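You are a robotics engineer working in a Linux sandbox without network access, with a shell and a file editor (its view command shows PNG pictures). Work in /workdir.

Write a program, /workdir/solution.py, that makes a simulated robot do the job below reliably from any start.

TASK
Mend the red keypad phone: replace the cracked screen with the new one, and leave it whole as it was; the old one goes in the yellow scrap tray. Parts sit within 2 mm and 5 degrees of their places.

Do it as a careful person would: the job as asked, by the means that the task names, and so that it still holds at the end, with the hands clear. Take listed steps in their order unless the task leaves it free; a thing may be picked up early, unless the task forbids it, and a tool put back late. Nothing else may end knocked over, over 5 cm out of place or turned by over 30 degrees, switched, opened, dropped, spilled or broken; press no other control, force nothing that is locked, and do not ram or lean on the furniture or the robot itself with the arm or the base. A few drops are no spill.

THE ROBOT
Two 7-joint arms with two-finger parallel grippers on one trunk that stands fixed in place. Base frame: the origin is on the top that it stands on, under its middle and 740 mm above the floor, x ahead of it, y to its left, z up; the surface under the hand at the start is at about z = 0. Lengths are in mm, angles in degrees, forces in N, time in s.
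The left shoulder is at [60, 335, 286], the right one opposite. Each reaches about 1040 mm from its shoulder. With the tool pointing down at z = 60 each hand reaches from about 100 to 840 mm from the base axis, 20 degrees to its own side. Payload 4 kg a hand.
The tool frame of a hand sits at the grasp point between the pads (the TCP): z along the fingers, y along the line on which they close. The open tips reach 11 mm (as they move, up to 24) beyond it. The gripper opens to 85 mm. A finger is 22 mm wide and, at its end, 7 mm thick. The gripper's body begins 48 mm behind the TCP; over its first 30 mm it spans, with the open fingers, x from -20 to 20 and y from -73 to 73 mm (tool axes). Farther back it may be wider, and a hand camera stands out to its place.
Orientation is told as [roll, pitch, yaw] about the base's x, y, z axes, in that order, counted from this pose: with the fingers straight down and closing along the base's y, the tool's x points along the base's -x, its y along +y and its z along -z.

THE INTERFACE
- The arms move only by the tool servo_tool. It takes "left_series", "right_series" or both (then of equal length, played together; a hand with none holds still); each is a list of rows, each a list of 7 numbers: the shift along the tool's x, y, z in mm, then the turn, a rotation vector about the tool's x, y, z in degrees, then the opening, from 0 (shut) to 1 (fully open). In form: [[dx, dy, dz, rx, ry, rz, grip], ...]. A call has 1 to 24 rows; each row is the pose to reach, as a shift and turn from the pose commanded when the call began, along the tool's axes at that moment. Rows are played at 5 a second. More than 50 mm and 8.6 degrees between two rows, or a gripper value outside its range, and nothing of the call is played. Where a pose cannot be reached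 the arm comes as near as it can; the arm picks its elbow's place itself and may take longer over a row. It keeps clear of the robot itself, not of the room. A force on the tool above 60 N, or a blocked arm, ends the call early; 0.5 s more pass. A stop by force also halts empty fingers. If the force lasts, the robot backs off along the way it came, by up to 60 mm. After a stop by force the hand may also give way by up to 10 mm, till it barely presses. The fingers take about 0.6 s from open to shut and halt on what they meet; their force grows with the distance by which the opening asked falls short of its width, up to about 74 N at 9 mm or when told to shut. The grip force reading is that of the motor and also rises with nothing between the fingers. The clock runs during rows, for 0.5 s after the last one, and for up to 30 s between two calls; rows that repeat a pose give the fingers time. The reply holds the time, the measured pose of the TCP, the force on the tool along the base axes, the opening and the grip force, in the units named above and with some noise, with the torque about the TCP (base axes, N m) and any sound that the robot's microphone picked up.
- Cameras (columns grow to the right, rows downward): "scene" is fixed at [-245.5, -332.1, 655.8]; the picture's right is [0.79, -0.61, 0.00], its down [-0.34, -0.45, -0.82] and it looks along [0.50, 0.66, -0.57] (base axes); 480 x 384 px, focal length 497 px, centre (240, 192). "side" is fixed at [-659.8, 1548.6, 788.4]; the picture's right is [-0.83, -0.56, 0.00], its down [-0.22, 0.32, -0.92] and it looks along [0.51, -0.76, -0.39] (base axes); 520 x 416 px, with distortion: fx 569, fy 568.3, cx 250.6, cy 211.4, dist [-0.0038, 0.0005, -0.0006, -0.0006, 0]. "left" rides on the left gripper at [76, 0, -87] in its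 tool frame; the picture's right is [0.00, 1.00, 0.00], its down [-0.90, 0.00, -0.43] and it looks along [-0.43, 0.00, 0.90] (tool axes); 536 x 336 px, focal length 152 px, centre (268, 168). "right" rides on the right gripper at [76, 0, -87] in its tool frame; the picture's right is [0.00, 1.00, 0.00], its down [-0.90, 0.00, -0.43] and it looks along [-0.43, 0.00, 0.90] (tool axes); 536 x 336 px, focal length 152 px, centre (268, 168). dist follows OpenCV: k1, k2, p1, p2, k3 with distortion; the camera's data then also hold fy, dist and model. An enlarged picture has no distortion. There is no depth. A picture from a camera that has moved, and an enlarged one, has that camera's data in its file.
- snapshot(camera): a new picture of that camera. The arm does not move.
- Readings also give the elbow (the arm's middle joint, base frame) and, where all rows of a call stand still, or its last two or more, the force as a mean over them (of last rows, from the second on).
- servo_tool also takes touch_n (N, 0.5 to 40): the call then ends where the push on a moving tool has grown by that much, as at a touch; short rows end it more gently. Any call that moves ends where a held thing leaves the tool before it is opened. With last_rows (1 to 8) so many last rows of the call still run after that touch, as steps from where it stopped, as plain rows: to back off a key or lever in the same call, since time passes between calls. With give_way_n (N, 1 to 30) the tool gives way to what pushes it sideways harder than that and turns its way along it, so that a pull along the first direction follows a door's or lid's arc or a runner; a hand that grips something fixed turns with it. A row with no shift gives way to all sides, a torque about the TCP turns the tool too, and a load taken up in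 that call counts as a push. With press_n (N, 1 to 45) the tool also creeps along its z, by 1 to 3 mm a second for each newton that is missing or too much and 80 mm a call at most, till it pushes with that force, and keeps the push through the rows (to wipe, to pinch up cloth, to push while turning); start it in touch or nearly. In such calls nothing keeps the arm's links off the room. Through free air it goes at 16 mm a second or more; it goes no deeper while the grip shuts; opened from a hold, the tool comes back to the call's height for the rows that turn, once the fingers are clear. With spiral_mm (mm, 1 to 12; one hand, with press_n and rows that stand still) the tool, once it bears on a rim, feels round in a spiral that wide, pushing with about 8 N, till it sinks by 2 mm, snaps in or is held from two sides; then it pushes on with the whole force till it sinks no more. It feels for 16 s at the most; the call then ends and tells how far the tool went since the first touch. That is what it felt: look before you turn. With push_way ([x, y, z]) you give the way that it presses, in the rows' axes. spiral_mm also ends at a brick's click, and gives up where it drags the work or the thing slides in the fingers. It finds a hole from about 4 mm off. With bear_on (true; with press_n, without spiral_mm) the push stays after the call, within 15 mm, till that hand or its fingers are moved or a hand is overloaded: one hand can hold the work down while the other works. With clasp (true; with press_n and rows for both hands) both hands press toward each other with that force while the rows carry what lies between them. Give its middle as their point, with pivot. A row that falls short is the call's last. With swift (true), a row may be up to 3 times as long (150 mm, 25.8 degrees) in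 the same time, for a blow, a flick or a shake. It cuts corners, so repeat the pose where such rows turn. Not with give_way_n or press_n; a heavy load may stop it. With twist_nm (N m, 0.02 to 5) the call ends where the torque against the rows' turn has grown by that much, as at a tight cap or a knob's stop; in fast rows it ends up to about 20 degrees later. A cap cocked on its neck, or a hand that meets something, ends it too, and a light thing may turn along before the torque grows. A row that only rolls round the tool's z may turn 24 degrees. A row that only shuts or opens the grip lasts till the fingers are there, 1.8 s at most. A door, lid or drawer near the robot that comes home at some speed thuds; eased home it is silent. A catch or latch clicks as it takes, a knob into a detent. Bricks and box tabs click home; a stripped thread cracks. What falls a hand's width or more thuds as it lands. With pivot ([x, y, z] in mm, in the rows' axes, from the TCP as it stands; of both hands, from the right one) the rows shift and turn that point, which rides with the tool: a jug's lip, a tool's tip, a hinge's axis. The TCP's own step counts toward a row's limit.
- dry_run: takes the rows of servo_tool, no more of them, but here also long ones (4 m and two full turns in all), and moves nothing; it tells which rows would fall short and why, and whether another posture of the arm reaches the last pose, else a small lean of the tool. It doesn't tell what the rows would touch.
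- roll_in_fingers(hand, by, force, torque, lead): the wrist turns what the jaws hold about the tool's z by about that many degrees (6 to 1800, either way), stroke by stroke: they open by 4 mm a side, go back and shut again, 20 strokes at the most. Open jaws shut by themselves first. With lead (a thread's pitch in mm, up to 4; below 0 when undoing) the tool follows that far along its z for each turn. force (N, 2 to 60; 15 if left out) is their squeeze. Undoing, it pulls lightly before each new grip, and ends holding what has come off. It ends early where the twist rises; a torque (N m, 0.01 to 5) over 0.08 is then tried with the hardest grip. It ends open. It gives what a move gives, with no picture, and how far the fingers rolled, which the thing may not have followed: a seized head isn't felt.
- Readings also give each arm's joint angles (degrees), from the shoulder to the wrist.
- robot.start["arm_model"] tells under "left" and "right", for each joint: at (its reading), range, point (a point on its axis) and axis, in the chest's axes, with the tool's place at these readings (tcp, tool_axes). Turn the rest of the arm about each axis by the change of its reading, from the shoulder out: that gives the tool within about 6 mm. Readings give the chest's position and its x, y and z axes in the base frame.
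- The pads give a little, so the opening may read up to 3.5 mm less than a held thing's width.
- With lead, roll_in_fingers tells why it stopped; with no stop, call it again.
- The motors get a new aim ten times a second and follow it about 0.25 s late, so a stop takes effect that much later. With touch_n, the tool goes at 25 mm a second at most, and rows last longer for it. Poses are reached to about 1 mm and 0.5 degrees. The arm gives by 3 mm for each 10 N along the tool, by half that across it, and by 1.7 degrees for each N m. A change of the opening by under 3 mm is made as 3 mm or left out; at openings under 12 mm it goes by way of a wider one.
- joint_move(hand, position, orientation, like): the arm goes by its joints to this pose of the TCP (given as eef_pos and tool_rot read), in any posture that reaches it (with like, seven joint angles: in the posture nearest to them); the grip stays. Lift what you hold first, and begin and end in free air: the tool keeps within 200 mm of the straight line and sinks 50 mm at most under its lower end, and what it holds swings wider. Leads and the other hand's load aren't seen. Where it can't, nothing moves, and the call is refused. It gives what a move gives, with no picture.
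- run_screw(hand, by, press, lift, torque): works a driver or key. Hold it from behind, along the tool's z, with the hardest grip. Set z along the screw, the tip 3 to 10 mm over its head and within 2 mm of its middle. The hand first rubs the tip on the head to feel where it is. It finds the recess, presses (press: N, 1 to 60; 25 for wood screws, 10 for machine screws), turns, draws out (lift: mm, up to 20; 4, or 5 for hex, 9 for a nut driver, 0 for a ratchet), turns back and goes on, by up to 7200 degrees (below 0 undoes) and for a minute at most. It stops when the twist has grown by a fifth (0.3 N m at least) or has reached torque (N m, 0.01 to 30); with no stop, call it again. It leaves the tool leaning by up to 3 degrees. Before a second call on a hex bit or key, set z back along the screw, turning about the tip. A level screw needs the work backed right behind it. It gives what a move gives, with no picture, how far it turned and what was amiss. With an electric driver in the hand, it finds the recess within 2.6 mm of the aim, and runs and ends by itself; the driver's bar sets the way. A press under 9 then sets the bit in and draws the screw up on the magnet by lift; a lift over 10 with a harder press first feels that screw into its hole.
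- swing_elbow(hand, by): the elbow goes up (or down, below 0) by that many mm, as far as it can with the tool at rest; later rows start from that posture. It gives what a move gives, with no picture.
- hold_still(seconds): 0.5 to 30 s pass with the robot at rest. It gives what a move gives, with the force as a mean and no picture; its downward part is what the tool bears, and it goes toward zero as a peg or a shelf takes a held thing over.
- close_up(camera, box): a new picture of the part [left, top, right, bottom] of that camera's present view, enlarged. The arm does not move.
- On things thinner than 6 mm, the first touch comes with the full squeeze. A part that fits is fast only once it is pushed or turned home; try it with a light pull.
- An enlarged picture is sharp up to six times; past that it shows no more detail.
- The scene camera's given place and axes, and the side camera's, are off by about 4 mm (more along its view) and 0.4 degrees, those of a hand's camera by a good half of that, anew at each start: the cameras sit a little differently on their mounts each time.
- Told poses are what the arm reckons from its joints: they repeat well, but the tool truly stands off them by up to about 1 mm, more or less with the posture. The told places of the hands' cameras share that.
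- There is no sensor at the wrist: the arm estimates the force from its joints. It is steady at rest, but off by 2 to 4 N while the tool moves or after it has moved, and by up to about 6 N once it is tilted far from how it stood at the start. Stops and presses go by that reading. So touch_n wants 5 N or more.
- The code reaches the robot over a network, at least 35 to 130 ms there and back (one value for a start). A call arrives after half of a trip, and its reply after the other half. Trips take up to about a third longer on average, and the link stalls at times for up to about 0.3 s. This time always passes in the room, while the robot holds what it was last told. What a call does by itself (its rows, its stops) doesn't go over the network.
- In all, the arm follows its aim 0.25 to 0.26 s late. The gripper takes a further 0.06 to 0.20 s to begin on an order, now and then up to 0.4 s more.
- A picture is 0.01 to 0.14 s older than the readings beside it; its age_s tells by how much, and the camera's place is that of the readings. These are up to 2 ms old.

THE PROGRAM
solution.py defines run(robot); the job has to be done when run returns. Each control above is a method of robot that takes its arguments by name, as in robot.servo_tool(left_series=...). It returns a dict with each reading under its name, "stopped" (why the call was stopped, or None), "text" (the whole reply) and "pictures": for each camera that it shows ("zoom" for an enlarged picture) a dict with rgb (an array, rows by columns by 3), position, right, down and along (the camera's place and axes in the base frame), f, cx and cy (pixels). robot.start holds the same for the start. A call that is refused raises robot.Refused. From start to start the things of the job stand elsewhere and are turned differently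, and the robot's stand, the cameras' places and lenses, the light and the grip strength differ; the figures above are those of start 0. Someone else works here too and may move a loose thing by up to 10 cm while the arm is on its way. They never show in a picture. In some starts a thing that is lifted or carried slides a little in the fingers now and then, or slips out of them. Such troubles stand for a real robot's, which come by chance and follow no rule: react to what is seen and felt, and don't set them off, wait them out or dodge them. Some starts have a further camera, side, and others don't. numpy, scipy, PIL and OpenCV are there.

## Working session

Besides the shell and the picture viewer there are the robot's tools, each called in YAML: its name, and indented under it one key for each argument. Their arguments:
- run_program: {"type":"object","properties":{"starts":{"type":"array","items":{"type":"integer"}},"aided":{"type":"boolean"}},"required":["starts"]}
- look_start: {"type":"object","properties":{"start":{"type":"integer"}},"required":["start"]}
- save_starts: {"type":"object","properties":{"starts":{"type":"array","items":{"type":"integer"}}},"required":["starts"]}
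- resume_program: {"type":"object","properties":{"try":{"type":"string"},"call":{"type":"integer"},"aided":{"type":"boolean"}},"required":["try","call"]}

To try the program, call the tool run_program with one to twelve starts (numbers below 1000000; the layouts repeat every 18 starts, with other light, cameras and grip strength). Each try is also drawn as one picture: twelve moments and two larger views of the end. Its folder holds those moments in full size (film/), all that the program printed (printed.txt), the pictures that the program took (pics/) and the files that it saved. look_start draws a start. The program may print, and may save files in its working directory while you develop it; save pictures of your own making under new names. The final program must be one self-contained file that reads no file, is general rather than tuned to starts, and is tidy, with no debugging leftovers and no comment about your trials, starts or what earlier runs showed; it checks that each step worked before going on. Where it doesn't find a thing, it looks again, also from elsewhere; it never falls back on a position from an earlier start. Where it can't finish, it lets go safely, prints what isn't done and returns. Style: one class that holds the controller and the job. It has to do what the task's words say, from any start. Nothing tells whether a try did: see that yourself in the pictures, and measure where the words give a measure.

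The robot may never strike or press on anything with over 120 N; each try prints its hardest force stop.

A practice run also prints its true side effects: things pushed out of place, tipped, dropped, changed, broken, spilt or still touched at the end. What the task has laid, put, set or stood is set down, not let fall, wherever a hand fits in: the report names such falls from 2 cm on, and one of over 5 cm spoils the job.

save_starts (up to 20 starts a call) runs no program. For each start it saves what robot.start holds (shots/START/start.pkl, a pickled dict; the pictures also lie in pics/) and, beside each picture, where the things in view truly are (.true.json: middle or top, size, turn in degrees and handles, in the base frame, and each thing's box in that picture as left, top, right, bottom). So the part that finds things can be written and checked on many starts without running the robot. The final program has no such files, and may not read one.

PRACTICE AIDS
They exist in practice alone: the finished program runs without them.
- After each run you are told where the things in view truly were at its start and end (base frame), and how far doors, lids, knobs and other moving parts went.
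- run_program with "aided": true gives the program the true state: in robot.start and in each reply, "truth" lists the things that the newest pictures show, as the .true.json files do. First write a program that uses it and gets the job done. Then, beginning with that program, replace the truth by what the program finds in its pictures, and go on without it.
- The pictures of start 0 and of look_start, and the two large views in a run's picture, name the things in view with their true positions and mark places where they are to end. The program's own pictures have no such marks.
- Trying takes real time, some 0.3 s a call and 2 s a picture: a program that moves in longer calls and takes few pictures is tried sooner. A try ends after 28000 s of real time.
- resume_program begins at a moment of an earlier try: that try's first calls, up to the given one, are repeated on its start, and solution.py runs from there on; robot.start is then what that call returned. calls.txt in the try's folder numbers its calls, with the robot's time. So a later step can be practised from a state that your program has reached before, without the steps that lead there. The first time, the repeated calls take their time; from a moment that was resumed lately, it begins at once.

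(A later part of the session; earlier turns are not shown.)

```bash
cd /workdir/w; ls; wc -l s_vision.py s_job.py s_dev.py; cat s_vision.py
```

```text
a.png
b.png
c.png
dev.sh
e1.py
e2.py
e3.py
e4.py
e5.py
e6.py
e7.py
ed.py
ev.py
fin.sh
kin.py
last.sh
lib.py
mk.sh
mont.py
plane.py
rect.py
s_dev.py
s_job.py
s_vision.py
sh.py
show.sh
t1.py
vis.py
vis0.py
vw.py
  380 s_vision.py
  604 s_job.py
   73 s_dev.py
 1057 total
"""Replace the cracked screen of the red keypad phone.

The left hand takes the phone apart onto the ribbed rest and builds it up again. The right hand
brings the new screen to the rest and takes the cracked one to the scrap tray. Both hands lean,
so that one corner of each pad grips a part while the hand camera looks down on it.

Poses are 4 x 4 matrices in the base frame (mm). A part's frame sits in the middle of its top face,
with y along the phone toward the camera end and z up.
"""
from collections import namedtuple
from functools import partial

import cv2
import numpy as np
from scipy.ndimage import gaussian_filter1d
from scipy.spatial.transform import Rotation

X, Y, Z = np.eye(3)


# ---------------------------------------------------------------- geometry

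def turn(rotvec):
    return Rotation.from_rotvec(rotvec, degrees=True).as_matrix()


def rotvec(R):
    return Rotation.from_matrix(R[:3, :3]).as_rotvec(degrees=True)


def pose(p=(0, 0, 0), R=np.eye(3)):
    T = np.eye(4)
    T[:3, :3], T[:3, 3] = R, p
    return T


def inv(T):
    return np.linalg.inv(T)


def apply(T, points):
    return np.asarray(points, float) @ T[:3, :3].T + T[:3, 3]


def moved(T, shift):
    return pose(T[:3, 3] + shift, T[:3, :3])


def heading(T):
    return np.degrees(np.arctan2(-T[0, 1], T[1, 1]))


def tilt(T):
    return np.degrees(np.arccos(np.clip(T[2, 2], -1, 1)))


def flat(x, y, z, yaw=0.0):
    return pose((x, y, z), turn(Z * yaw))


def wrap(angle, period=360):
    return (angle + period / 2) % period - period / 2


def gap(A, B):
    """Shift and turn from pose B to pose A, along the base axes."""
    return A[:3, 3] - B[:3, 3], rotvec(A[:3, :3] @ B[:3, :3].T)


def blend(A, B, share):
    shift, spin = gap(B, A)
    return pose(A[:3, 3] + share * shift, turn(share * spin) @ A[:3, :3])


def fingertip(opening):
    """How far the pads reach beyond the TCP."""
    return np.sqrt(57.5 ** 2 - (opening / 2 - 5.5) ** 2) - 33


# ---------------------------------------------------------------- shapes
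# An edge point is (x, y, z, outward normal, sign); sign is +1 where it is brighter outside,
# -1 where it is darker outside and 0 where that depends on the background.

def line(a, b, normal, sign=0, spacing=1.5):
    count = max(2, int(np.linalg.norm(np.subtract(b, a)) / spacing) + 1)
    return np.array([[*p, *normal, sign] for p in np.linspace(a, b, count)])


def box(y, width, length, z=0.0, corner=1.0, sign=0, sides='lrfb', spacing=1.5):
    a, b, c = width / 2, length / 2, corner
    ends = {'l': ((-a, y - b + c, z), (-a, y + b - c, z), -X), 'r': ((a, y - b + c, z), (a, y + b - c, z), X),
            'f': ((c - a, y + b, z), (a - c, y + b, z), Y), 'b': ((c - a, y - b, z), (a - c, y - b, z), -Y)}
    return np.vstack([line(*ends[side], sign, spacing) for side in sides])


def ring(y, radius, z=0.0, sign=0):
    normals = [turn(Z * a) @ X for a in range(0, 360, 15)]
    return np.array([[*(radius * n + (0, y, z)), *n, sign] for n in normals])


# size: width, length, thickness; patches: (colour, y, width, length) areas on the top face;
# grip: y of the pad corners and their depth under the top; seat: its place from the cover's top;
# rim: how far above its seat it stands when it hangs on the guides; snaps: whether it clicks in.
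Part = namedtuple('Part', 'size edges patches grip seat rim snaps')

SCREEN_EDGES = [box(0, 33.7, 41.7), box(-15.4, 14, 11, sides='lrf')]
BATTERY_EDGES = [box(-4.8, 30, 40, corner=1.5, sign=-1), box(20.9, 30, 9.5, corner=1.5, sign=-1, sides='lrf')]
BATTERY_PATCHES = [('grey', -4.6, 26, 36), ('blue', 21, 26, 7)]
BATTERY_IN_FRAME = pose((0, -19, 0))
PARTS = {
    'cover': Part((48, 112, 15),
                  np.vstack([box(0, 48, 112, -1, 9, sides='fb'), box(0, 48, 44, -1, sides='lr'),
                             box(40, 48, 16, -1, sides='lr'), box(-40, 48, 16, -1, sides='lr'), ring(41, 5.4, 0, 1)]),
                  [('red', -8, 40, 80)], (0, 4.5), (0, 0, 0), 10, True),
    'frame': Part((48, 112, 14),
                  np.vstack([box(0, 47.6, 110.4, -5, 9, spacing=4), box(25, 22, 13, 0, 4, -1), box(40.8, 8.6, 8.6, 0, 1, -1)]
                            + [edges - (0, 19, 0, 0, 0, 0, 0) for edges in BATTERY_EDGES]),
                  [('grey', 0, 40, 100), ('blue', 2, 26, 7)], (-5, 11.5), (0, 0, -1), 6.5, True),
    'battery': Part((34, 54, 5), np.vstack(BATTERY_EDGES), BATTERY_PATCHES, (0, 3.5), (0, -19, -1), 5.5, False),
    'board': Part((39, 100, 1.2),
                  np.vstack([box(0.2, 38.8, 100, 0, 2), box(30.9, 26, 26, 1.6, 1.5, -1), box(-20.2, 16, 25.2, 1, 1.5)]),
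                  [('green', 4, 34, 22), ('green', -42, 34, 12), ('grey', 30, 22, 22)], (0, 3.3), (0, 0, -9.2), 3.5, True),
    'plate': Part((34, 42, 1.6),
                  np.vstack([box(0, 33.7, 41.6), box(10, 21.8, 9.9, 0, 3, 1), box(-10, 21.8, 9.9, 0, 3, 1)]),
                  [('grey', 0, 30, 38)], (0, 2.5), (0, 26, -10.6), 1.5, False),
    'cracked screen': Part((34, 42, 3.4), np.vstack(SCREEN_EDGES),
                           [('grey', 6, 19, 17), ('orange', -15.5, 11, 8)], (0, 3.2), (0, 26, -12.2), 4.8, False),
    'new screen': Part((34, 42, 3.4), np.vstack(SCREEN_EDGES + [box(6, 22, 20, 0, 1.5, 1)]),
                       [('green', 6, 19, 17), ('orange', -15.5, 11, 8)], (0, 3.2), (0, 26, -12.2), 4.8, False),
}
SURE, FOUND = 0.88, 0.68
HUES = {'red': (2, 16), 'orange': (30, 13), 'yellow': (48, 14), 'green': (135, 40), 'blue': (205, 25)}


# ---------------------------------------------------------------- vision
# A view is a picture's dict, with the camera's place corrected and the hand's pose and opening added.

def camera_pose(picture):
    return pose(picture['position'], np.transpose([picture['right'], picture['down'], picture['along']]))


def project(view, points):
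    d = np.asarray(points, float) - view['position']
    depth = np.maximum(d @ view['along'], 1e-3)
    return np.stack([view['cx'] + view['f'] * (d @ view['right']) / depth,
                     view['cy'] + view['f'] * (d @ view['down']) / depth], -1)


def sample(view, points, layer='root'):
    uv = np.clip(project(view, points) - 0.5, -1e4, 1e4).astype(np.float32)
    return cv2.remap(view[layer], uv[..., 0], uv[..., 1], cv2.INTER_LINEAR, borderMode=cv2.BORDER_REPLICATE)


def visible(view, points):
    """Which points lie within the picture and are not behind the gripper."""
    height, width = view['rgb'].shape[:2]
    uv = project(view, points)
    seen = (uv > 2).all(-1) & (uv[..., 0] < width - 2) & (uv[..., 1] < height - 2)
    if 'tool' not in view:
        return seen
    to_tool = inv(view['tool'])
    eye, ray = apply(to_tool, view['position']), apply(to_tool, points)
    ray = ray - eye
    ray[..., 1] = np.abs(ray[..., 1] + eye[1]) - eye[1]
    half, tip = view['opening'] / 2, fingertip(view['opening'])
    for low, high in (((-12, half - 0.7, tip - 37), (12, half + 8, tip + 0.5)),
                      ((-14, half + 4, tip - 45), (14, half + 14, tip - 9)),
                      ((-20, half - 1, -60), (20, half + 32, tip - 42)),
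                      ((-37, -60, -130), (37, 60, -62))):
        with np.errstate(divide='ignore', invalid='ignore'):
            a, b = (low - eye) / ray, (high - eye) / ray
        enter, leave = np.minimum(a, b).max(-1), np.maximum(a, b).min(-1)
        seen &= ~((enter < leave) & (enter < 1) & (leave > 0))
    return seen


def colour_map(root, colour):
    """How well each pixel fits the colour, from 0 to 1."""
    hue, saturation, value = cv2.split(cv2.cvtColor(root * root, cv2.COLOR_RGB2HSV))
    vivid = np.clip((saturation - 0.27) / 0.16, 0, 1) * np.clip((value - 0.06) / 0.06, 0, 1)
    if colour == 'grey':
        return 1 - np.clip((saturation - 0.36) / 0.16, 0, 1) * np.clip((value - 0.08) / 0.08, 0, 1)
    middle, spread = HUES[colour]
    return vivid * np.clip((spread - np.abs(wrap(hue - middle))) / 6 + 1, 0, 1)


def edge_response(view, edges, T, reach):
    """Offsets along the normals, and each edge point's contrast at these offsets."""
    points, normals = apply(T, edges[:, :3]), edges[:, 3:6] @ T[:3, :3].T
    along = np.cross(T[:3, 2], normals)
    step = max(0.08, reach / 30)
    count = int(reach / step) + 4
    offsets = np.arange(-count, count + 1) * step
    rays = points[:, None] + offsets[:, None] * normals[:, None]
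    profile = np.mean([sample(view, rays + t * along[:, None]) for t in (-0.5, 0, 0.5)], 0)
    pixel = np.median((points - view['position']) @ view['along']) / view['f']
    blur = max(1.2 * step, 0.6 * pixel)
    slope = gaussian_filter1d(profile, blur / step, axis=1, order=1) * 2.5 * np.hypot(blur, pixel) / step
    contrast = np.linalg.norm(slope, axis=2)
    contrast[slope.sum(2) * edges[:, 6:] < 0] = 0
    return offsets[4:-4], contrast[:, 4:-4]


def vote(view, edges, T, reach, swing):
    """The shift (up to reach) and turn (up to swing) in the part's plane that meets most edges."""
    lever = np.radians(np.cross(edges[:, :3], edges[:, 3:6])[:, 2])
    longest = np.abs(lever).max()
    offsets, contrast = edge_response(view, edges, T, 1.2 * reach + swing * longest)
    votes, step = contrast / (contrast + 0.08), offsets[1] - offsets[0]
    shifts = np.arange(-reach, reach + step / 2, step)
    normals, group = np.unique(edges[:, 3:5].round(2), axis=0, return_inverse=True)
    best = (-1, 0, 0, 0)
    for angle in np.linspace(-swing, swing, 2 * int(swing * longest / step) + 1):
        index = np.rint((shifts + angle * lever[:, None] - offsets[0]) / step).astype(int)
        met = np.take_along_axis(votes, np.clip(index, 0, len(offsets) - 1), 1)
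        total = sum(np.interp(shifts[:, None] * n[0] + shifts * n[1], shifts, met[group.ravel() == k].sum(0))
                    for k, n in enumerate(normals))
        i, j = np.unravel_index(total.argmax(), total.shape)
        best = max(best, (total[i, j], shifts[i], shifts[j], angle))
    return T @ flat(best[1], best[2], 0, best[3])


def refine(view, edges, T, freedom, reaches):
    """Least-squares fit of the edges; freedom is the expected error in x, y, z and the three turns.

    Gives the pose and the share of the edge points that lie on an edge of the picture.
    """
    start, prior, rows = T, np.diag(1 / np.square(freedom)), np.arange(len(edges))
    for reach in reaches:
        offsets, contrast = edge_response(view, edges, T, reach)
        before, inner, after = contrast[:, :-2], contrast[:, 1:-1], contrast[:, 2:]
        peaks = inner * (inner >= before) * (inner > after)
        k = (peaks * np.exp(-0.5 * (offsets[1:-1] / reach) ** 2)).argmax(1)
        a, b, c = before[rows, k], inner[rows, k], after[rows, k]
        found = offsets[k + 1] + (offsets[1] - offsets[0]) * np.clip(0.5 * (a - c) / (a - 2 * b + c - 1e-9), -1, 1)
        trust = np.clip((peaks[rows, k] - 0.03) / 0.08, 0, 1)
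        normals = edges[:, 3:6] @ T[:3, :3].T
        planes = np.cross(apply(T, edges[:, :3]) + found[:, None] * normals - view['position'],
                          np.cross(T[:3, 2], normals))
        planes /= np.linalg.norm(planes, axis=1)[:, None]
        for round_ in range(5):
            arms = edges[:, :3] @ T[:3, :3].T
            miss = ((arms + T[:3, 3] - view['position']) * planes).sum(1)
            J = np.c_[planes, np.radians(np.cross(arms, planes))]
            weight = trust / (1 + (miss / (reach * (0.3 if round_ else 1))) ** 2) / 0.09
            step = -np.linalg.solve(J.T @ (J * weight[:, None]) + prior,
                                    J.T @ (weight * miss) + prior @ np.concatenate(gap(T, start)))
            T = pose(T[:3, 3] + step[:3], turn(step[3:]) @ T[:3, :3])
    return T, float(np.mean(trust * (np.abs(miss) < 0.6 * reach)))


def colour_fit(view, part, T):
    """How well the worst of the part's coloured areas agrees with the picture."""
    fits = [1.0]
    for colour, y, width, length in part.patches:
        u, v = np.meshgrid(np.linspace(-width / 2, width / 2, 9), y + np.linspace(-length / 2, length / 2, 9))
        points = apply(T, np.dstack([u, v, 0 * u]))
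        seen = visible(view, points)
        if seen.sum() > 8:
            fits.append(colour_map(sample(view, points), colour)[seen].mean())
    return min(fits)


def fit(view, part, guess, reach=4.0, swing=4.0, sway=4.0):
    """The pose of a part near the guess, and a score from 0 to 1; sway is the tilt to allow for."""
    grain = max(1.0, np.linalg.norm(guess[:3, 3] - view['position']) / view['f'] / 0.5)
    T, score = guess, 0.0
    for reaches in ((1.5, 1.0), (0.8, 0.6, 0.5)):
        edges = part.edges[visible(view, apply(T, part.edges[:, :3]))]
        if len(edges) < 0.4 * len(part.edges):
            return guess, 0.0
        if T is guess:
            T = vote(view, edges, T, reach, swing)
        T, score = refine(view, edges, T, (20, 20, 2 * sway, sway, sway, 20), grain * np.array(reaches))
    return T, score * min(1.0, colour_fit(view, part, T) / 0.6)


def best_of(results):
    return max(results, key=lambda result: result[1])


def fit_widely(view, part, guess):
    """As fit, for a part that may lie askew or higher than thought."""
    sight = guess[:3, 3] - view['position']
    best = (guess, 0.0)
    for nearer in (0, 0.06, -0.06):
        for lean in ((0, 0), (14, 0), (-14, 0), (0, 16), (0, -16), (28, 0), (-28, 0), (0, 32), (0, -32)):
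            tried = moved(guess, -nearer * sight) @ pose(R=turn((*lean, 0)))
            best = best_of([best, fit(view, part, tried, 7, 8, 8)])
            if best[1] > SURE:
                return best
    return best_of([best, fit(view, part, best[0], 2, 3, 8)])


def top_view(view, middle, half):
    """The picture seen from straight above at 1 mm a pixel, and which of its pixels are valid."""
    x, y = np.meshgrid(np.arange(-half, half + 1.0), np.arange(-half, half + 1.0))
    points = np.dstack([x, y, 0 * x]) + middle
    return sample(view, points), visible(view, points)


def candidates(view, part, middle, half, count=6):
    """Rough level poses where the part's edges and colours best match the picture."""
    root, seen = top_view(view, middle, half)
    smooth = cv2.GaussianBlur(root, (0, 0), 0.7)
    gx, gy = (cv2.Sobel(smooth, cv2.CV_32F, dx, 1 - dx) / 4 for dx in (1, 0))
    norm = (gx * gx + gy * gy).sum(2) + 0.04 ** 2
    inner = cv2.erode(seen.astype(np.uint8), np.ones((5, 5), np.uint8))
    layers = [cv2.GaussianBlur(m.sum(2) / norm * inner, (0, 0), 1.2) for m in (gx * gx - gy * gy, 2 * gx * gy)]
    layers += [colour_map(root, patch[0]) * seen for patch in part.patches]
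    size = int(np.hypot(*part.size[:2]) / 2) + 3
    found = []
    for yaw in np.arange(-180, 180, 6 if size < 45 else 4):
        T = flat(size, size, 0, yaw)
        stamps = np.zeros((len(layers), 2 * size + 1, 2 * size + 1), np.float32)
        u, v = np.rint(apply(T, part.edges[:, :3])[:, :2]).astype(int).T
        angle = 2 * (np.arctan2(part.edges[:, 4], part.edges[:, 3]) + np.radians(yaw))
        np.add.at(stamps[0], (v, u), 2 * np.cos(angle) / len(u))
        np.add.at(stamps[1], (v, u), 2 * np.sin(angle) / len(u))
        for stamp, (_, y, width, length) in zip(stamps[2:], part.patches):
            corners = apply(T, [(i * width / 2, y + j * length / 2, 0) for i, j in ((-1, -1), (1, -1), (1, 1), (-1, 1))])
            cv2.fillConvexPoly(stamp, np.rint(corners[:, :2]).astype(np.int32), 1)
            stamp /= stamp.sum() * len(part.patches)
        match = sum(cv2.filter2D(layer.astype(np.float32), -1, stamp, borderType=cv2.BORDER_CONSTANT)
                    for layer, stamp in zip(layers, stamps))
        for _ in range(2):
            _, score, _, (u, v) = cv2.minMaxLoc(match)
            found.append((score, u, v, yaw))
            cv2.circle(match, (u, v), 15, -1, -1)
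    kept = []
    for _, u, v, yaw in sorted(found, reverse=True):
        if all(np.hypot(u - a, v - b) > 8 or abs(wrap(yaw - c)) > 20 for a, b, c in kept):
            kept.append((u, v, yaw))
            if len(kept) == count:
                break
    return [flat(middle[0] + u - half, middle[1] + v - half, middle[2], yaw) for u, v, yaw in kept]


def search(view, part, middle, half):
    """The best pose of the part within half of the middle, and its score."""
    best = (None, 0.0)
    for guess in candidates(view, part, middle, half):
        T, score = fit_widely(view, part, guess)
        if tilt(T) < 50 and -6 < T[2, 3] < 55:
            best = best_of([best, (T, score)])
        if best[1] > SURE:
            break
    return best


def find_areas(view, colour, middle, half, size):
    """Level poses of the rectangles of this colour and size (x, y), the nearest to the middle first."""
    root, seen = top_view(view, middle, half)
    mask = ((colour_map(root, colour) > 0.5) & seen).astype(np.uint8)
    mask = cv2.morphologyEx(cv2.morphologyEx(mask, cv2.MORPH_OPEN, np.ones((3, 3))), cv2.MORPH_CLOSE, np.ones((9, 9)))
    areas = []
    for contour in cv2.findContours(mask, cv2.RETR_EXTERNAL, cv2.CHAIN_APPROX_NONE)[0]:
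        (u, v), sides, yaw = cv2.minAreaRect(contour)
        if (sides[0] > sides[1]) != (size[0] > size[1]):
            sides, yaw = sides[::-1], yaw + 90
        if all(0.88 < ratio < 1.35 for ratio in np.divide(sides, size)):
            areas.append(flat(middle[0] + u - half, middle[1] + v - half, middle[2], wrap(yaw, 180)))
    return sorted(areas, key=lambda T: np.linalg.norm(T[:3, 3] - middle))


def camera_error(view, tool, opening):
    """How far the hand camera sits off its told place (tool axes), from the light strips on the pads."""
    edges = []
    for side in (-1, 1):
        inner, outer = side * (opening / 2 + 2.07), side * (opening / 2 + 6.87)
        edges += [line((inner, -2, 0), (inner, -32, 0), side * X, 1), line((outer, -12, 0), (outer, -32, 0), side * X, -1),
                  line((inner + side, -34.7, 0), (outer - side, -34.7, 0), Y, 1, 0.3),
                  line((inner, 0, 0), (outer - side, 0, 0), Y, 0, 0.5)]
    edges = np.vstack(edges)
    told = tool @ pose((11, 0, fingertip(opening)), np.eye(3)[:, (1, 2, 0)])
    sight = apply(told, (0, -17, 0)) - view['position']
    results = [refine(view, edges, vote(view, edges, moved(told, farther * sight), 9, 0),
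                      (50, 50, 50, 0.01, 0.01, 0.01), (1.2, 0.7, 0.5)) for farther in (-0.06, -0.03, 0, 0.03, 0.06)]
    T, score = best_of(results)
    return tool[:3, :3].T @ (told[:3, 3] - T[:3, 3]) - (2.15, 0, 0.5), score
```

```bash
cd /workdir/w; cat s_job.py
```

```text
# ---------------------------------------------------------------- hands

SIDE = {'left': 1, 'right': -1}
# Tool place, swivel and lean by which each hand comes from its start to its lookout over the bench.
WAY_IN = {'left': [((400, 620, 300), 0, 0), ((260, 640, 220), 70, 30), ((165, 640, 170), 90, 50)],
          'right': [((330, 0, 280), 45, 15), ((260, 100, 170), 90, 50)]}


def leaning(hand, swivel=90, lean=50):
    return turn(-X * SIDE[hand] * lean) @ turn(Z * SIDE[hand] * swivel) @ np.diag([-1.0, 1.0, -1.0])


def pad_corner(opening):
    """The low corner of the pads of a leaning hand, in the tool frame."""
    return pose((-11, 0, fingertip(opening)))


def within_lean(tool, opening):
    """The tool pose, turned about its pad corners so that the gripper's body stays off the bench."""
    lean = np.degrees(np.arctan2(tool[2, 0], -tool[2, 2]))
    return tool @ pad_corner(opening) @ pose(R=turn(Y * (np.clip(lean, 36, 57) - lean))) @ inv(pad_corner(opening))


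def reach_for(hand, T, spot, opening):
    """The tool pose that has the pad corners at this spot of a thing."""
    return within_lean(T @ pose(spot, leaning(hand)) @ inv(pad_corner(opening)), opening)


def lattice(width, length, z=0.0):
    return np.array([(x * width, y * length, z) for x in np.linspace(-0.5, 0.5, 5) for y in np.linspace(-0.5, 0.5, 7)])


# ---------------------------------------------------------------- the job

STACK = ('cover', 'frame', 'board', 'plate', 'cracked screen')
FIXTURES = {'rest': (290, 150), 'jig': (72, 170), 'tray': (120, 100), 'stand': (90, 80)}
REST_TOP, PHONE_TOP, JIG_TOP, TRAY_TOP, TRAY_FLOOR = 11, 32, 25, 25, 4
# Where the parts are laid out, from the middle of the rest.
SLOTS = {'cover': (-103, 0), 'frame': (-38, -5), 'board': (22, 7.5), 'plate': (73, 37.5),
         'cracked screen': (117, 0), 'new screen': (73, -37.5)}
# Points, from the phone, by which the hands pass the jig and the robot's own column.
LANES = {'left': [(0, 110, 0)], 'right': [(80, -110, 0), (80, 110, 0)]}
NUDGES = ((0, 0), (0, 0), (0, 0.45), (0, -0.45), (0.4, 0), (-0.4, 0), (0, 0.9), (0, -0.9))
TRIES = 6


class PhoneRepair:
    """Controller for both hands, and the repair itself. A step that can't be done raises RuntimeError."""

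    def __init__(self, robot):
        self.robot, self.reply = robot, robot.start
        self.aim = {hand: self.tool(hand) for hand in SIDE}
        self.asked = {hand: 85.0 for hand in SIDE}
        self.mount = {hand: inv(self.tool(hand)) @ camera_pose(robot.start['pictures'][hand]) for hand in SIDE}
        self.camera_shift = {hand: np.zeros(3) for hand in SIDE}
        self.phone = None       # pose of the cover's top on the whole phone
        self.places = {}        # last known poses of the parts and fixtures
        self.trail = []         # where the part last picked up has been
        self.holding = None     # (hand, name) of the part in the fingers
        self.in_hand = None     # its pose in the tool frame
        self.slots = dict(SLOTS)
        self.pinch = 1.6        # depth of a grip that takes the plate and leaves the screen under it
        self.clicked = False

    # -------- moving

    def tool(self, hand):
        R = Rotation.from_euler('xyz', self.reply[hand + '_tool_rot'], degrees=True).as_matrix()
        return pose(self.reply[hand + '_eef_pos'], R @ np.diag([-1.0, 1.0, -1.0]))

    def opening(self, hand):
        return self.reply[hand + '_grip_width']

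    def series(self, hand, poses):
        steps = [inv(self.aim[hand]) @ T for T in poses]
        return {hand + '_series': [[float(v) for v in (*S[:3, 3], *rotvec(S), self.asked[hand] / 85)] for S in steps]}

    def play(self, hand, poses, loaded=False, **options):
        """Run through the tool poses; False if that was cut short.

        In free air the aim is drawn toward the measured pose, so that repeated moves close in on their goal.
        """
        for first in range(0, len(poses), 24):
            batch = poses[first:first + 24]
            self.reply = self.robot.servo_tool(**self.series(hand, batch), **options)
            self.clicked |= any(text.startswith('heard') and 'snap' in text for text in self.reply['text'].splitlines())
            if self.reply['stopped'] or 'out of reach' in self.reply['text']:
                self.aim[hand] = self.tool(hand)
                return False
            self.aim[hand] = batch[-1]
        if not loaded:
            self.aim[hand] = blend(self.aim[hand], self.tool(hand), 0.4)
        return True

    def move(self, hand, *goals, step=30.0, **options):
        poses = [self.aim[hand]]
        for goal in goals:
            start = poses[-1]
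            shift, spin = gap(goal, start)
            count = int(np.ceil(max(np.linalg.norm(shift) / step, np.linalg.norm(spin) / 8, 1)))
            poses += [blend(start, goal, (i + 1) / count) for i in range(count)]
        return self.play(hand, poses[1:], **options)

    def rise(self, hand, height, step=10.0):
        return self.move(hand, moved(self.aim[hand], Z * height), step=step)

    def settle(self, hand, goal, tolerance):
        """Come down onto the goal in short hops until the hand stands on it."""
        for _ in range(7):
            if not self.move(hand, moved(goal, Z * 3), moved(goal, Z * 3), goal, step=8):
                return False
            shift, spin = gap(self.tool(hand), goal)
            if np.abs(shift).max() < tolerance and abs(spin[2]) < tolerance:
                break
        return np.abs(shift).max() < 1.5

    def touch(self, hand, depth, force=6):
        """Go down gently; True if something was met on the way."""
        if not self.move(hand, moved(self.aim[hand], -Z * depth), step=1.5, loaded=True, touch_n=force):
            return True
        lag = self.tool(hand)[2, 3] - self.aim[hand][2, 3]
        if lag > 1.0:
            self.move(hand, moved(self.aim[hand], Z * (lag - 0.5)), loaded=True)
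        return lag > 1.0

    def grip(self, hand, opening):
        self.asked[hand] = opening
        return self.play(hand, [self.aim[hand]], loaded=True)

    def route(self, hand, start, goal, step):
        """Poses from start to goal along the hand's lane."""
        a, b = start[:3, 3], goal[:3, 3]
        lane = [p for p in apply(self.phone, LANES[hand]) if min(a[1], b[1]) + 10 < p[1] < max(a[1], b[1]) - 10]
        points = np.array([a, *sorted(lane, key=lambda p: abs(p[1] - a[1])), b])[:, :2]
        far = np.r_[0, np.cumsum(np.linalg.norm(np.diff(points, axis=0), axis=1) + 1e-6)]
        count = int(np.ceil(max(far[-1] / step, np.linalg.norm(gap(goal, start)[1]) / 5)))
        poses = [blend(start, goal, i / count) for i in range(count + 1)]
        for i, T in enumerate(poses):
            T[:2, 3] = [np.interp(far[-1] * i / count, far, column) for column in points.T]
        return poses

    def travel(self, hand, goal, opening):
        """Take the empty hand to a tool pose, over everything on the bench."""
        self.asked[hand] = opening
        poses = []
        if np.linalg.norm(gap(goal, self.aim[hand])[0][:2]) > 15:
            poses = [moved(T, Z * max(0, 76 - T[2, 3])) for T in self.route(hand, self.aim[hand], goal, 29)]
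        return self.move(hand, *poses, goal, step=35)

    def withdraw(self, hand):
        place, swivel, lean = WAY_IN[hand][-1]
        self.travel(hand, pose(place, leaning(hand, swivel, lean)), 60)

    # -------- looking

    def view(self, hand, picture):
        tool = self.tool(hand)
        view = dict(picture, tool=tool, opening=self.opening(hand))
        view['position'] = picture['position'] + tool[:3, :3] @ self.camera_shift[hand]
        view['root'] = np.sqrt(picture['rgb'].astype(np.float32) / 255)
        return view

    def look(self, hand, points=None):
        """A new view from the hand's camera, enlarged to just show the points."""
        if points is not None:
            camera, picture = self.tool(hand) @ self.mount[hand], self.robot.start['pictures'][hand]
            uv = project(dict(picture, position=camera[:3, 3], right=camera[:3, 0], down=camera[:3, 1],
                              along=camera[:3, 2]), points)
            whole = np.array(picture['rgb'].shape[1::-1])
            low, high = np.clip([uv.min(0), uv.max(0)], 0, whole)
            share = max(((high - low) / whole).max(), 1 / 6)
            if share < 0.9:
                corner = np.clip((low + high - share * whole) / 2, 0, (1 - share) * whole)
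                box_ = [int(v) for v in (*corner, *(corner + share * whole))]
                return self.view(hand, self.robot.close_up(camera=hand, box=box_)['pictures']['zoom'])
        return self.view(hand, self.robot.snapshot(camera=hand)['pictures'][hand])

    def measure(self, hand, name, guess):
        """The pose of a part near the guess, or None. It keeps the guess's height and tilt if the picture agrees."""
        part = PARTS[name]
        view = self.look(hand, apply(guess, lattice(part.size[0] + 18, part.size[1] + 18)))
        T, score = fit(view, part, guess)
        if score < SURE:
            T, score = best_of([(T, score), fit_widely(view, part, guess)])
        if score < FOUND:
            return None
        spin, higher = rotvec(inv(guess) @ T), T[2, 3] - guess[2, 3]
        spin *= np.abs(spin) > (1 + 55 / part.size[1], 3.5, 0)
        T = pose(T[:3, 3] - Z * higher * (abs(higher) < 1.8), guess[:3, :3] @ turn(spin))
        return fit(view, part, T, 1, 1, 0.01)[0]

    def ground(self, points, but):
        """The height of the highest thing under the points."""
        tops = [0.0]
        for name, T in self.places.items():
            size = FIXTURES[name] if name in FIXTURES else PARTS[name].size[:2]
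            if name != but and (np.abs(apply(inv(T), points)[:, :2]) < np.divide(size, 2) + 4).all(1).any():
                tops.append(apply(T, lattice(*size))[:, 2].max())
        return max(tops)

    def survey_from(self, hand, spot, half):
        """A view of the bench round a spot, from behind and above it."""
        self.travel(hand, reach_for(hand, flat(*spot[:2], 85), Y * 45 * SIDE[hand], 85), 85)
        return self.look(hand, lattice(2 * half, 2 * half) + spot)

    def find(self, hand, name, spots):
        """Search for a part round these spots, then farther afield."""
        part = PARTS[name]
        for aside in ((0, 0), (45, 25), (-45, -25), (0, 100), (0, -100)):
            for spot in spots:
                spot = np.array([*np.add(spot[:2], aside), 0])
                spot[2] = min(self.ground([spot], name), 15) + part.size[2]
                T, score = search(self.survey_from(hand, spot, 100), part, spot, 115)
                if score > FOUND:
                    if name == 'plate' and abs(heading(T)) > 90:
                        T = T @ flat(0, 0, 0, 180)
                    self.places[name] = pose(T[:3, 3], T[:3, :3] if tilt(T) > 5 else turn(Z * heading(T)))
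                    return
        raise RuntimeError(f'the {name} was not found')

    def hover(self, hand, name):
        """Stand with open fingers above the part's last known place; True if it is seen there."""
        part = PARTS[name]
        for _ in range(3):
            guess = self.places[name]
            above = reach_for(hand, guess, (0, part.grip[0], 0), part.size[0])
            self.travel(hand, moved(above, Z * (16 + part.size[0] * abs(guess[2, 0]) / 2)), part.size[0] + 10)
            T = self.measure(hand, name, guess)
            if T is None:
                return False
            self.places[name] = T
            if np.linalg.norm(gap(T, guess)[0]) < 4:
                break
        return True

    def locate(self, hand, name):
        """Hover above the part, wherever it has got to."""
        for _ in range(3):
            if self.hover(hand, name):
                return self.places[name]
            self.find(hand, name, [self.places[name][:3, 3]] + self.trail[::-1])
        raise RuntimeError(f'the {name} was not seen clearly')

    def tap(self, hand, T, opening=28):
        """How much higher than T the top of a part is felt to be."""
        level = reach_for(hand, T, (0, 0, 0), opening)
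        self.asked[hand] = opening
        self.move(hand, moved(level, Z * 9), moved(level, Z * 4), step=4)
        self.touch(hand, 9)
        height = self.tool(hand)[2, 3] - level[2, 3]
        self.move(hand, moved(level, Z * 7))
        return height

    # -------- handling parts

    def seat(self, name):
        return self.phone @ pose(PARTS[name].seat)

    def slot(self, name):
        return self.places['rest'] @ pose((*self.slots[name], PARTS[name].size[2]))

    def lies_at(self, name, T, tolerance):
        return name in self.places and np.linalg.norm(gap(self.places[name], T)[0]) < tolerance

    def holds(self):
        """Whether the part is still between the pads; it is noted where it was last."""
        hand, name = self.holding
        self.places[name] = self.tool(hand) @ self.in_hand
        return abs(self.opening(hand) - PARTS[name].size[0]) < 3.5

    def gauge(self):
        """Measure how the part sits in the fingers; False if it isn't there."""
        hand, name = self.holding
        T = self.measure(hand, name, self.places[name]) if self.holds() else None
        if T is not None:
            self.places[name], self.in_hand = T, inv(self.tool(hand)) @ T
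        return T is not None

    def let_go(self):
        hand, name = self.holding
        self.grip(hand, PARTS[name].size[0] + 9)
        self.holding = None
        self.rise(hand, 18)

    def pick(self, hand, name):
        """Find the part, grip it by its sides and lift it clear."""
        part = PARTS[name]
        width, (y, depth) = part.size[0], part.grip
        for deeper in (0, 0.2, -0.2, 0.5, 0.9, 1.5):
            T, tolerance, sunk = self.locate(hand, name), 0.4, depth + 2 * abs(deeper)
            self.trail = [T[:3, 3]]
            if name == 'plate' and tilt(T) < 3:
                T = moved(T, Z * self.tap(hand, T))
                if any(self.lies_at(screen, T, 12) for screen in ('cracked screen', 'new screen')):
                    tolerance, sunk = 0.2, self.pinch + deeper / 2
            goal = reach_for(hand, T, (0, y, -sunk), width)
            self.asked[hand] = width + 9
            if tolerance < 0.3:
                self.move(hand, moved(goal, Z * 6))
                arrived = self.settle(hand, goal, tolerance)
            else:
                arrived = self.settle(hand, moved(goal, Z * (sunk + 2.5)), tolerance)
                if arrived:
                    self.touch(hand, sunk + 2.5)
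            if not arrived:
                continue
            self.holding, self.in_hand = (hand, name), inv(self.tool(hand)) @ T
            self.grip(hand, width - 11)
            if self.holds():
                snapped = part.snaps and self.lies_at(name, self.seat(name), 3)
                self.rise(hand, 15 if snapped else 8, 0.8 if snapped else 2.0)
                if self.gauge() and self.places[name][2, 3] > T[2, 3] + 4:
                    return
                if self.holds():
                    self.touch(hand, 16)
            self.places[name] = T
            self.let_go()
        raise RuntimeError(f'the {name} could not be picked up')

    def outline(self, tool):
        """Points on the underside of the held part and of the fingertips, for this tool pose."""
        width, length, thickness = PARTS[self.holding[1]].size
        tips = [(0, side * (width / 2 + 9), 0) for side in (-1, 1)]
        return np.vstack([apply(tool @ self.in_hand, lattice(width, length, -thickness)),
                          apply(tool @ pad_corner(width), tips)])

    def carry(self, goal):
        """Bring the held part low over the bench to just above the goal; False if it slipped out."""
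        hand, name = self.holding
        width = PARTS[name].size[0]
        tools = [within_lean(T @ inv(self.in_hand), width) for T in self.route(hand, self.places[name], goal, 12)]
        heights = []
        for tool in tools:
            points = self.outline(tool)
            heights.append(tool[2, 3] + self.ground(points, name) + 6 - points[:, 2].min())
        index = np.arange(len(tools))
        for i, tool in enumerate(tools):
            tool[2, 3] = np.max(heights - 5.0 * np.maximum(np.abs(index - i) - 1, 0))
        self.trail += [apply(tool, self.in_hand[:3, 3]) for tool in tools[7::7]]
        arrived = self.move(hand, *tools, step=14)
        if not self.holds():
            self.trail = [p for p in self.trail if np.linalg.norm(p - self.trail[0]) + 40
                          < np.linalg.norm(self.places[name][:3, 3] - self.trail[0])]
            self.let_go()
            self.find(hand, name, [self.places[name][:3, 3]] + self.trail[::-1])
            return False
        if not arrived and np.linalg.norm(gap(self.tool(hand), tools[-1])[0]) > 8:
            raise RuntimeError(f'the way for the {name} is blocked')
        return True

    def put_down(self, floor):
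        """Lower the held part till it bears on what is under it, and let go."""
        hand, name = self.holding
        for force in (6, 10):
            room = self.outline(self.tool(hand))[:, 2].min() - floor
            if not self.holds() or (self.touch(hand, room + 7, force)
                                    and self.outline(self.tool(hand))[:, 2].min() < floor + 2.5):
                break
        self.holds()
        T = self.places[name]
        self.places[name] = flat(*T[:2, 3], floor + PARTS[name].size[2], heading(T))
        self.let_go()

    def lay_out(self, hand, name):
        """Bring a part to its slot on the rest."""
        slot = self.slot(name)
        for _ in range(TRIES):
            if self.holding is None:
                self.pick(hand, name)
            if self.carry(slot):
                self.put_down(self.places['rest'][2, 3])
                if tilt(self.locate(hand, name)) < 5 and self.lies_at(name, slot, 10):
                    return
        raise RuntimeError(f'the {name} could not be laid on the rest')

    # -------- building up

    def off_seat(self, name):
        """How far the part's farthest corner is to the side of its seat, and how far its middle is above it."""
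        error = inv(self.seat(name)) @ self.places[name]
        points = lattice(*PARTS[name].size[:2])
        return np.abs(apply(error, points) - points)[:, :2].max(), error[2, 3]

    def insert(self, name):
        """Lower the held part between its guides; False if it didn't go in."""
        part, seat = PARTS[name], self.seat(name)
        drift = np.zeros(3)
        for nudge in NUDGES:
            if not self.gauge():
                return False
            goal = moved(seat @ pose((*nudge, 0)), -drift) @ inv(self.in_hand)
            if not np.allclose(goal, within_lean(goal, part.size[0])):
                return False
            self.settle('left', moved(goal, Z * (part.rim + 2)), 0.25)
            self.touch('left', part.rim + 5)
            if not self.gauge():
                return False
            aside, above = self.off_seat(name)
            low = above < max(1.3, 1.3 * part.snaps + 0.4 * part.rim) and tilt(self.places[name]) < 3
            if self.clicked or (low and aside < 1.2):
                return True
            drift += 0.5 * np.clip(gap(self.tool('left'), goal)[0], -0.5, 0.5) * (1, 1, 0)
            self.rise('left', part.rim + 4 - min(above, part.rim), 3)
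        return False

    def press(self, limit):
        """Push straight down with the left hand till the part clicks or the force is reached."""
        start, unloaded = self.tool('left'), self.reply['left_ft_force'][2]
        way = -Z + 0.45 * start[:3, 2] * (1, 1, 0)
        for _ in range(20):
            load = self.reply['left_ft_force'][2] - unloaded
            if self.clicked or load > limit or start[2, 3] - self.tool('left')[2, 3] > 3.5:
                break
            if not self.move('left', moved(self.aim['left'], way * (1.3 if load < limit - 10 else 0.7)), loaded=True):
                break
        self.move('left', self.tool('left'), step=3, loaded=True)

    def press_home(self, name):
        """Press on the part with the fingertips, at its middle and then toward its ends."""
        for y, limit in ((0, 50), (22, 40), (-22, 40), (0, 53)):
            if not self.clicked:
                level = reach_for('left', self.places[name], (0, y, 0), 20)
                self.asked['left'] = 20
                self.move('left', moved(level, Z * 12), moved(level, Z * 5), step=4)
                self.touch('left', 9)
                self.press(limit)
                self.rise('left', 10)

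    def install(self, name):
        """Put a part back into the phone, and check by sight and touch that it is home."""
        part, seat = PARTS[name], self.seat(name)
        for _ in range(TRIES):
            self.pick('left', name)
            self.clicked = False
            if not self.carry(seat):
                continue
            if not self.insert(name):
                if self.holds():
                    self.lay_out('left', name)
                else:
                    self.let_go()
                continue
            if part.snaps:
                self.press(32)
            self.let_go()
            self.locate('left', name)
            if self.off_seat(name)[0] < 1.3 and tilt(self.places[name]) < 3:
                if part.snaps:
                    self.press_home(name)
                if self.tap('left', seat) < 0.7 and (self.clicked or not part.snaps):
                    self.places[name] = seat
                    return
        raise RuntimeError(f'the {name} did not go home')

    # -------- the steps

    def come_in(self, hand):
        """Bring a hand to its lookout, and learn on the way how its camera sits."""
        self.grip(hand, 40)
        calibrated = False
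        for place, swivel, lean in WAY_IN[hand]:
            if not calibrated:
                tool = self.tool(hand)
                view = self.look(hand, apply(tool, [(11, y, z) for y in (-45, 45) for z in (-22, 32)]))
                shift, score = camera_error(view, tool, self.opening(hand))
                calibrated = score > 0.55
                self.camera_shift[hand] = shift * calibrated
            self.move(hand, pose(place, leaning(hand, swivel, lean)))

    def survey(self):
        """Find the rest and the phone, and feel the height of the phone's top."""
        self.come_in('left')
        lookout = self.aim['left']
        self.asked['left'] = 85
        for shift in ((0, 0, 0), (0, -80, 0), (70, 0, 70), (0, -160, 0)):
            self.move('left', moved(lookout, shift))
            view, ahead = self.look('left'), (lookout[:3, 3] - Y * 200) * (1, 1, 0)
            for rest in find_areas(view, 'blue', ahead + Z * 6, 400, FIXTURES['rest'])[:1]:
                self.places['rest'] = moved(rest, Z * (REST_TOP - 6))
            for area in find_areas(view, 'red', ahead + Z * (PHONE_TOP - 4), 400, PARTS['cover'].size[:2])[:3]:
                if self.phone is None:
                    near = self.look('left', apply(area, lattice(110, 170)))
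                    T, score = search(near, PARTS['cover'], area[:3, 3] + Z * 4, 80)
                    if score > FOUND and tilt(T) < 10:
                        self.phone = flat(*T[:2, 3], PHONE_TOP, heading(T))
            if 'rest' in self.places and self.phone is not None:
                break
        else:
            raise RuntimeError('the phone or the ribbed rest was not found')
        self.places['cover'] = self.phone
        T = self.locate('left', 'cover')
        self.phone = flat(*T[:2, 3], T[2, 3] + self.tap('left', T), heading(T))
        self.places['rest'] = moved(self.places['rest'], Z * (self.phone[2, 3] - PHONE_TOP))
        self.places['jig'] = moved(self.phone, Z * (JIG_TOP - PHONE_TOP))
        self.places.update({name: self.seat(name) for name in STACK})

    def part_plate_from_screen(self):
        """If the cracked screen came along under the plate, lift the plate off it with a shallower grip."""
        for _ in range(TRIES):
            if self.places['plate'][2, 3] < self.slot('plate')[2, 3] + 1.8:
                return
            self.places['cracked screen'] = moved(self.places['plate'], -Z * PARTS['plate'].size[2])
            self.slots.update({'plate': self.slots['cracked screen'], 'cracked screen': self.slots['plate']})
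            self.pinch -= 0.12
            self.lay_out('left', 'plate')
        raise RuntimeError('the plate did not come off the cracked screen')

    def take_apart(self):
        for count, name in enumerate(STACK):
            if self.hover('left', name) and self.lies_at(name, self.seat(name), 1.5):
                seen = self.places[name] @ inv(pose(PARTS[name].seat))
                self.phone = blend(self.phone, flat(*seen[:2, 3], self.phone[2, 3], heading(seen)), 1 / (count + 1))
            self.lay_out('left', name)
            if name == 'plate':
                self.part_plate_from_screen()
        self.withdraw('left')

    def find_tray(self):
        """Look from where the right hand is; True if the tray is in view."""
        middle = apply(self.phone, (0, -200, 0)) * (1, 1, 0) + Z * TRAY_TOP / 2
        for tray in find_areas(self.look('right'), 'yellow', middle, 350, FIXTURES['tray'])[:1]:
            self.places['tray'] = moved(tray, Z * TRAY_TOP / 2)
            return True
        return False

    def search_tray(self):
        for shift in ((0, 0, 0), (-70, 0, 0), (0, -80, 30), (-90, -80, 30)):
            place, swivel, lean = WAY_IN['right'][-1]
            self.travel('right', pose(np.add(place, shift), leaning('right', swivel, lean)), 85)
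            if self.find_tray():
                return
        raise RuntimeError('the scrap tray was not found')

    def bring_new_screen(self):
        self.come_in('right')
        self.search_tray()
        self.trail = []
        self.find('right', 'new screen', apply(self.phone, [(80, -160, 0), (80, -80, 0)]))
        self.places['stand'] = moved(self.places['new screen'], -Z * PARTS['new screen'].size[2])
        self.lay_out('right', 'new screen')

    def tray_goal(self, name):
        """A pose for the held part on the tray's floor that the right hand can reach."""
        goals = [flat(*self.places['tray'][:2, 3], TRAY_FLOOR + PARTS[name].size[2], yaw) for yaw in (35, 55, 15, 75, 0)]
        for goal in goals:
            poses = self.route('right', moved(self.places[name], Z * 25), moved(goal, Z * 25), 40)[-23:] + [goal]
            series = self.series('right', [T @ inv(self.in_hand) for T in poses])
            if 'every row is in reach' in self.robot.dry_run(**series)['text']:
                return goal
        return goals[0]

    def scrap(self, name):
        """Set a part down in the tray."""
        for _ in range(TRIES):
            self.pick('right', name)
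            near = flat(*apply(self.phone, (50, -150, 0)))
            if not self.carry(near):
                continue
            self.find_tray()
            if not self.carry(self.tray_goal(name)):
                continue
            self.put_down(TRAY_FLOOR)
            T = self.locate('right', name)
            floor = apply(T, lattice(56, 64, -PARTS[name].size[2]))
            view = self.look('right', floor)
            around = floor[visible(view, floor) & (np.abs(lattice(56, 64)) > (20, 24, 1)).any(1)]
            if len(around) and colour_map(sample(view, around[None]), 'yellow').mean() > 0.6:
                self.withdraw('right')
                return
            self.search_tray()
        raise RuntimeError(f'the {name} is not in the tray')

    def give_up(self):
        """Set down what is held and lift the hands clear."""
        if self.holding:
            hand, name = self.holding
            if self.holds():
                self.touch(hand, max(5, self.outline(self.tool(hand))[:, 2].min() + 3))
            self.let_go()
        for hand in SIDE:
            self.rise(hand, max(0, 110 - self.aim[hand][2, 3]))

    def run(self):
        steps = [('find the phone', self.survey), ('take the phone apart', self.take_apart),
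                 ('bring the new screen', self.bring_new_screen),
                 ('scrap the cracked screen', partial(self.scrap, 'cracked screen'))]
        steps += [(f'fit the {name}', partial(self.install, name))
                  for name in ('new screen', 'plate', 'board', 'frame', 'cover')]
        for index, (_, step) in enumerate(steps):
            try:
                self.trail = []
                step()
            except (RuntimeError, self.robot.Refused) as trouble:
                print(f'Stopped: {trouble}. Not done: ' + ', '.join(title for title, _ in steps[index:]) + '.')
                self.give_up()
                return
        self.withdraw('left')
        print('Done: the phone is whole with its new screen, and the cracked one is in the scrap tray.')


def run(robot):
    PhoneRepair(robot).run()
```

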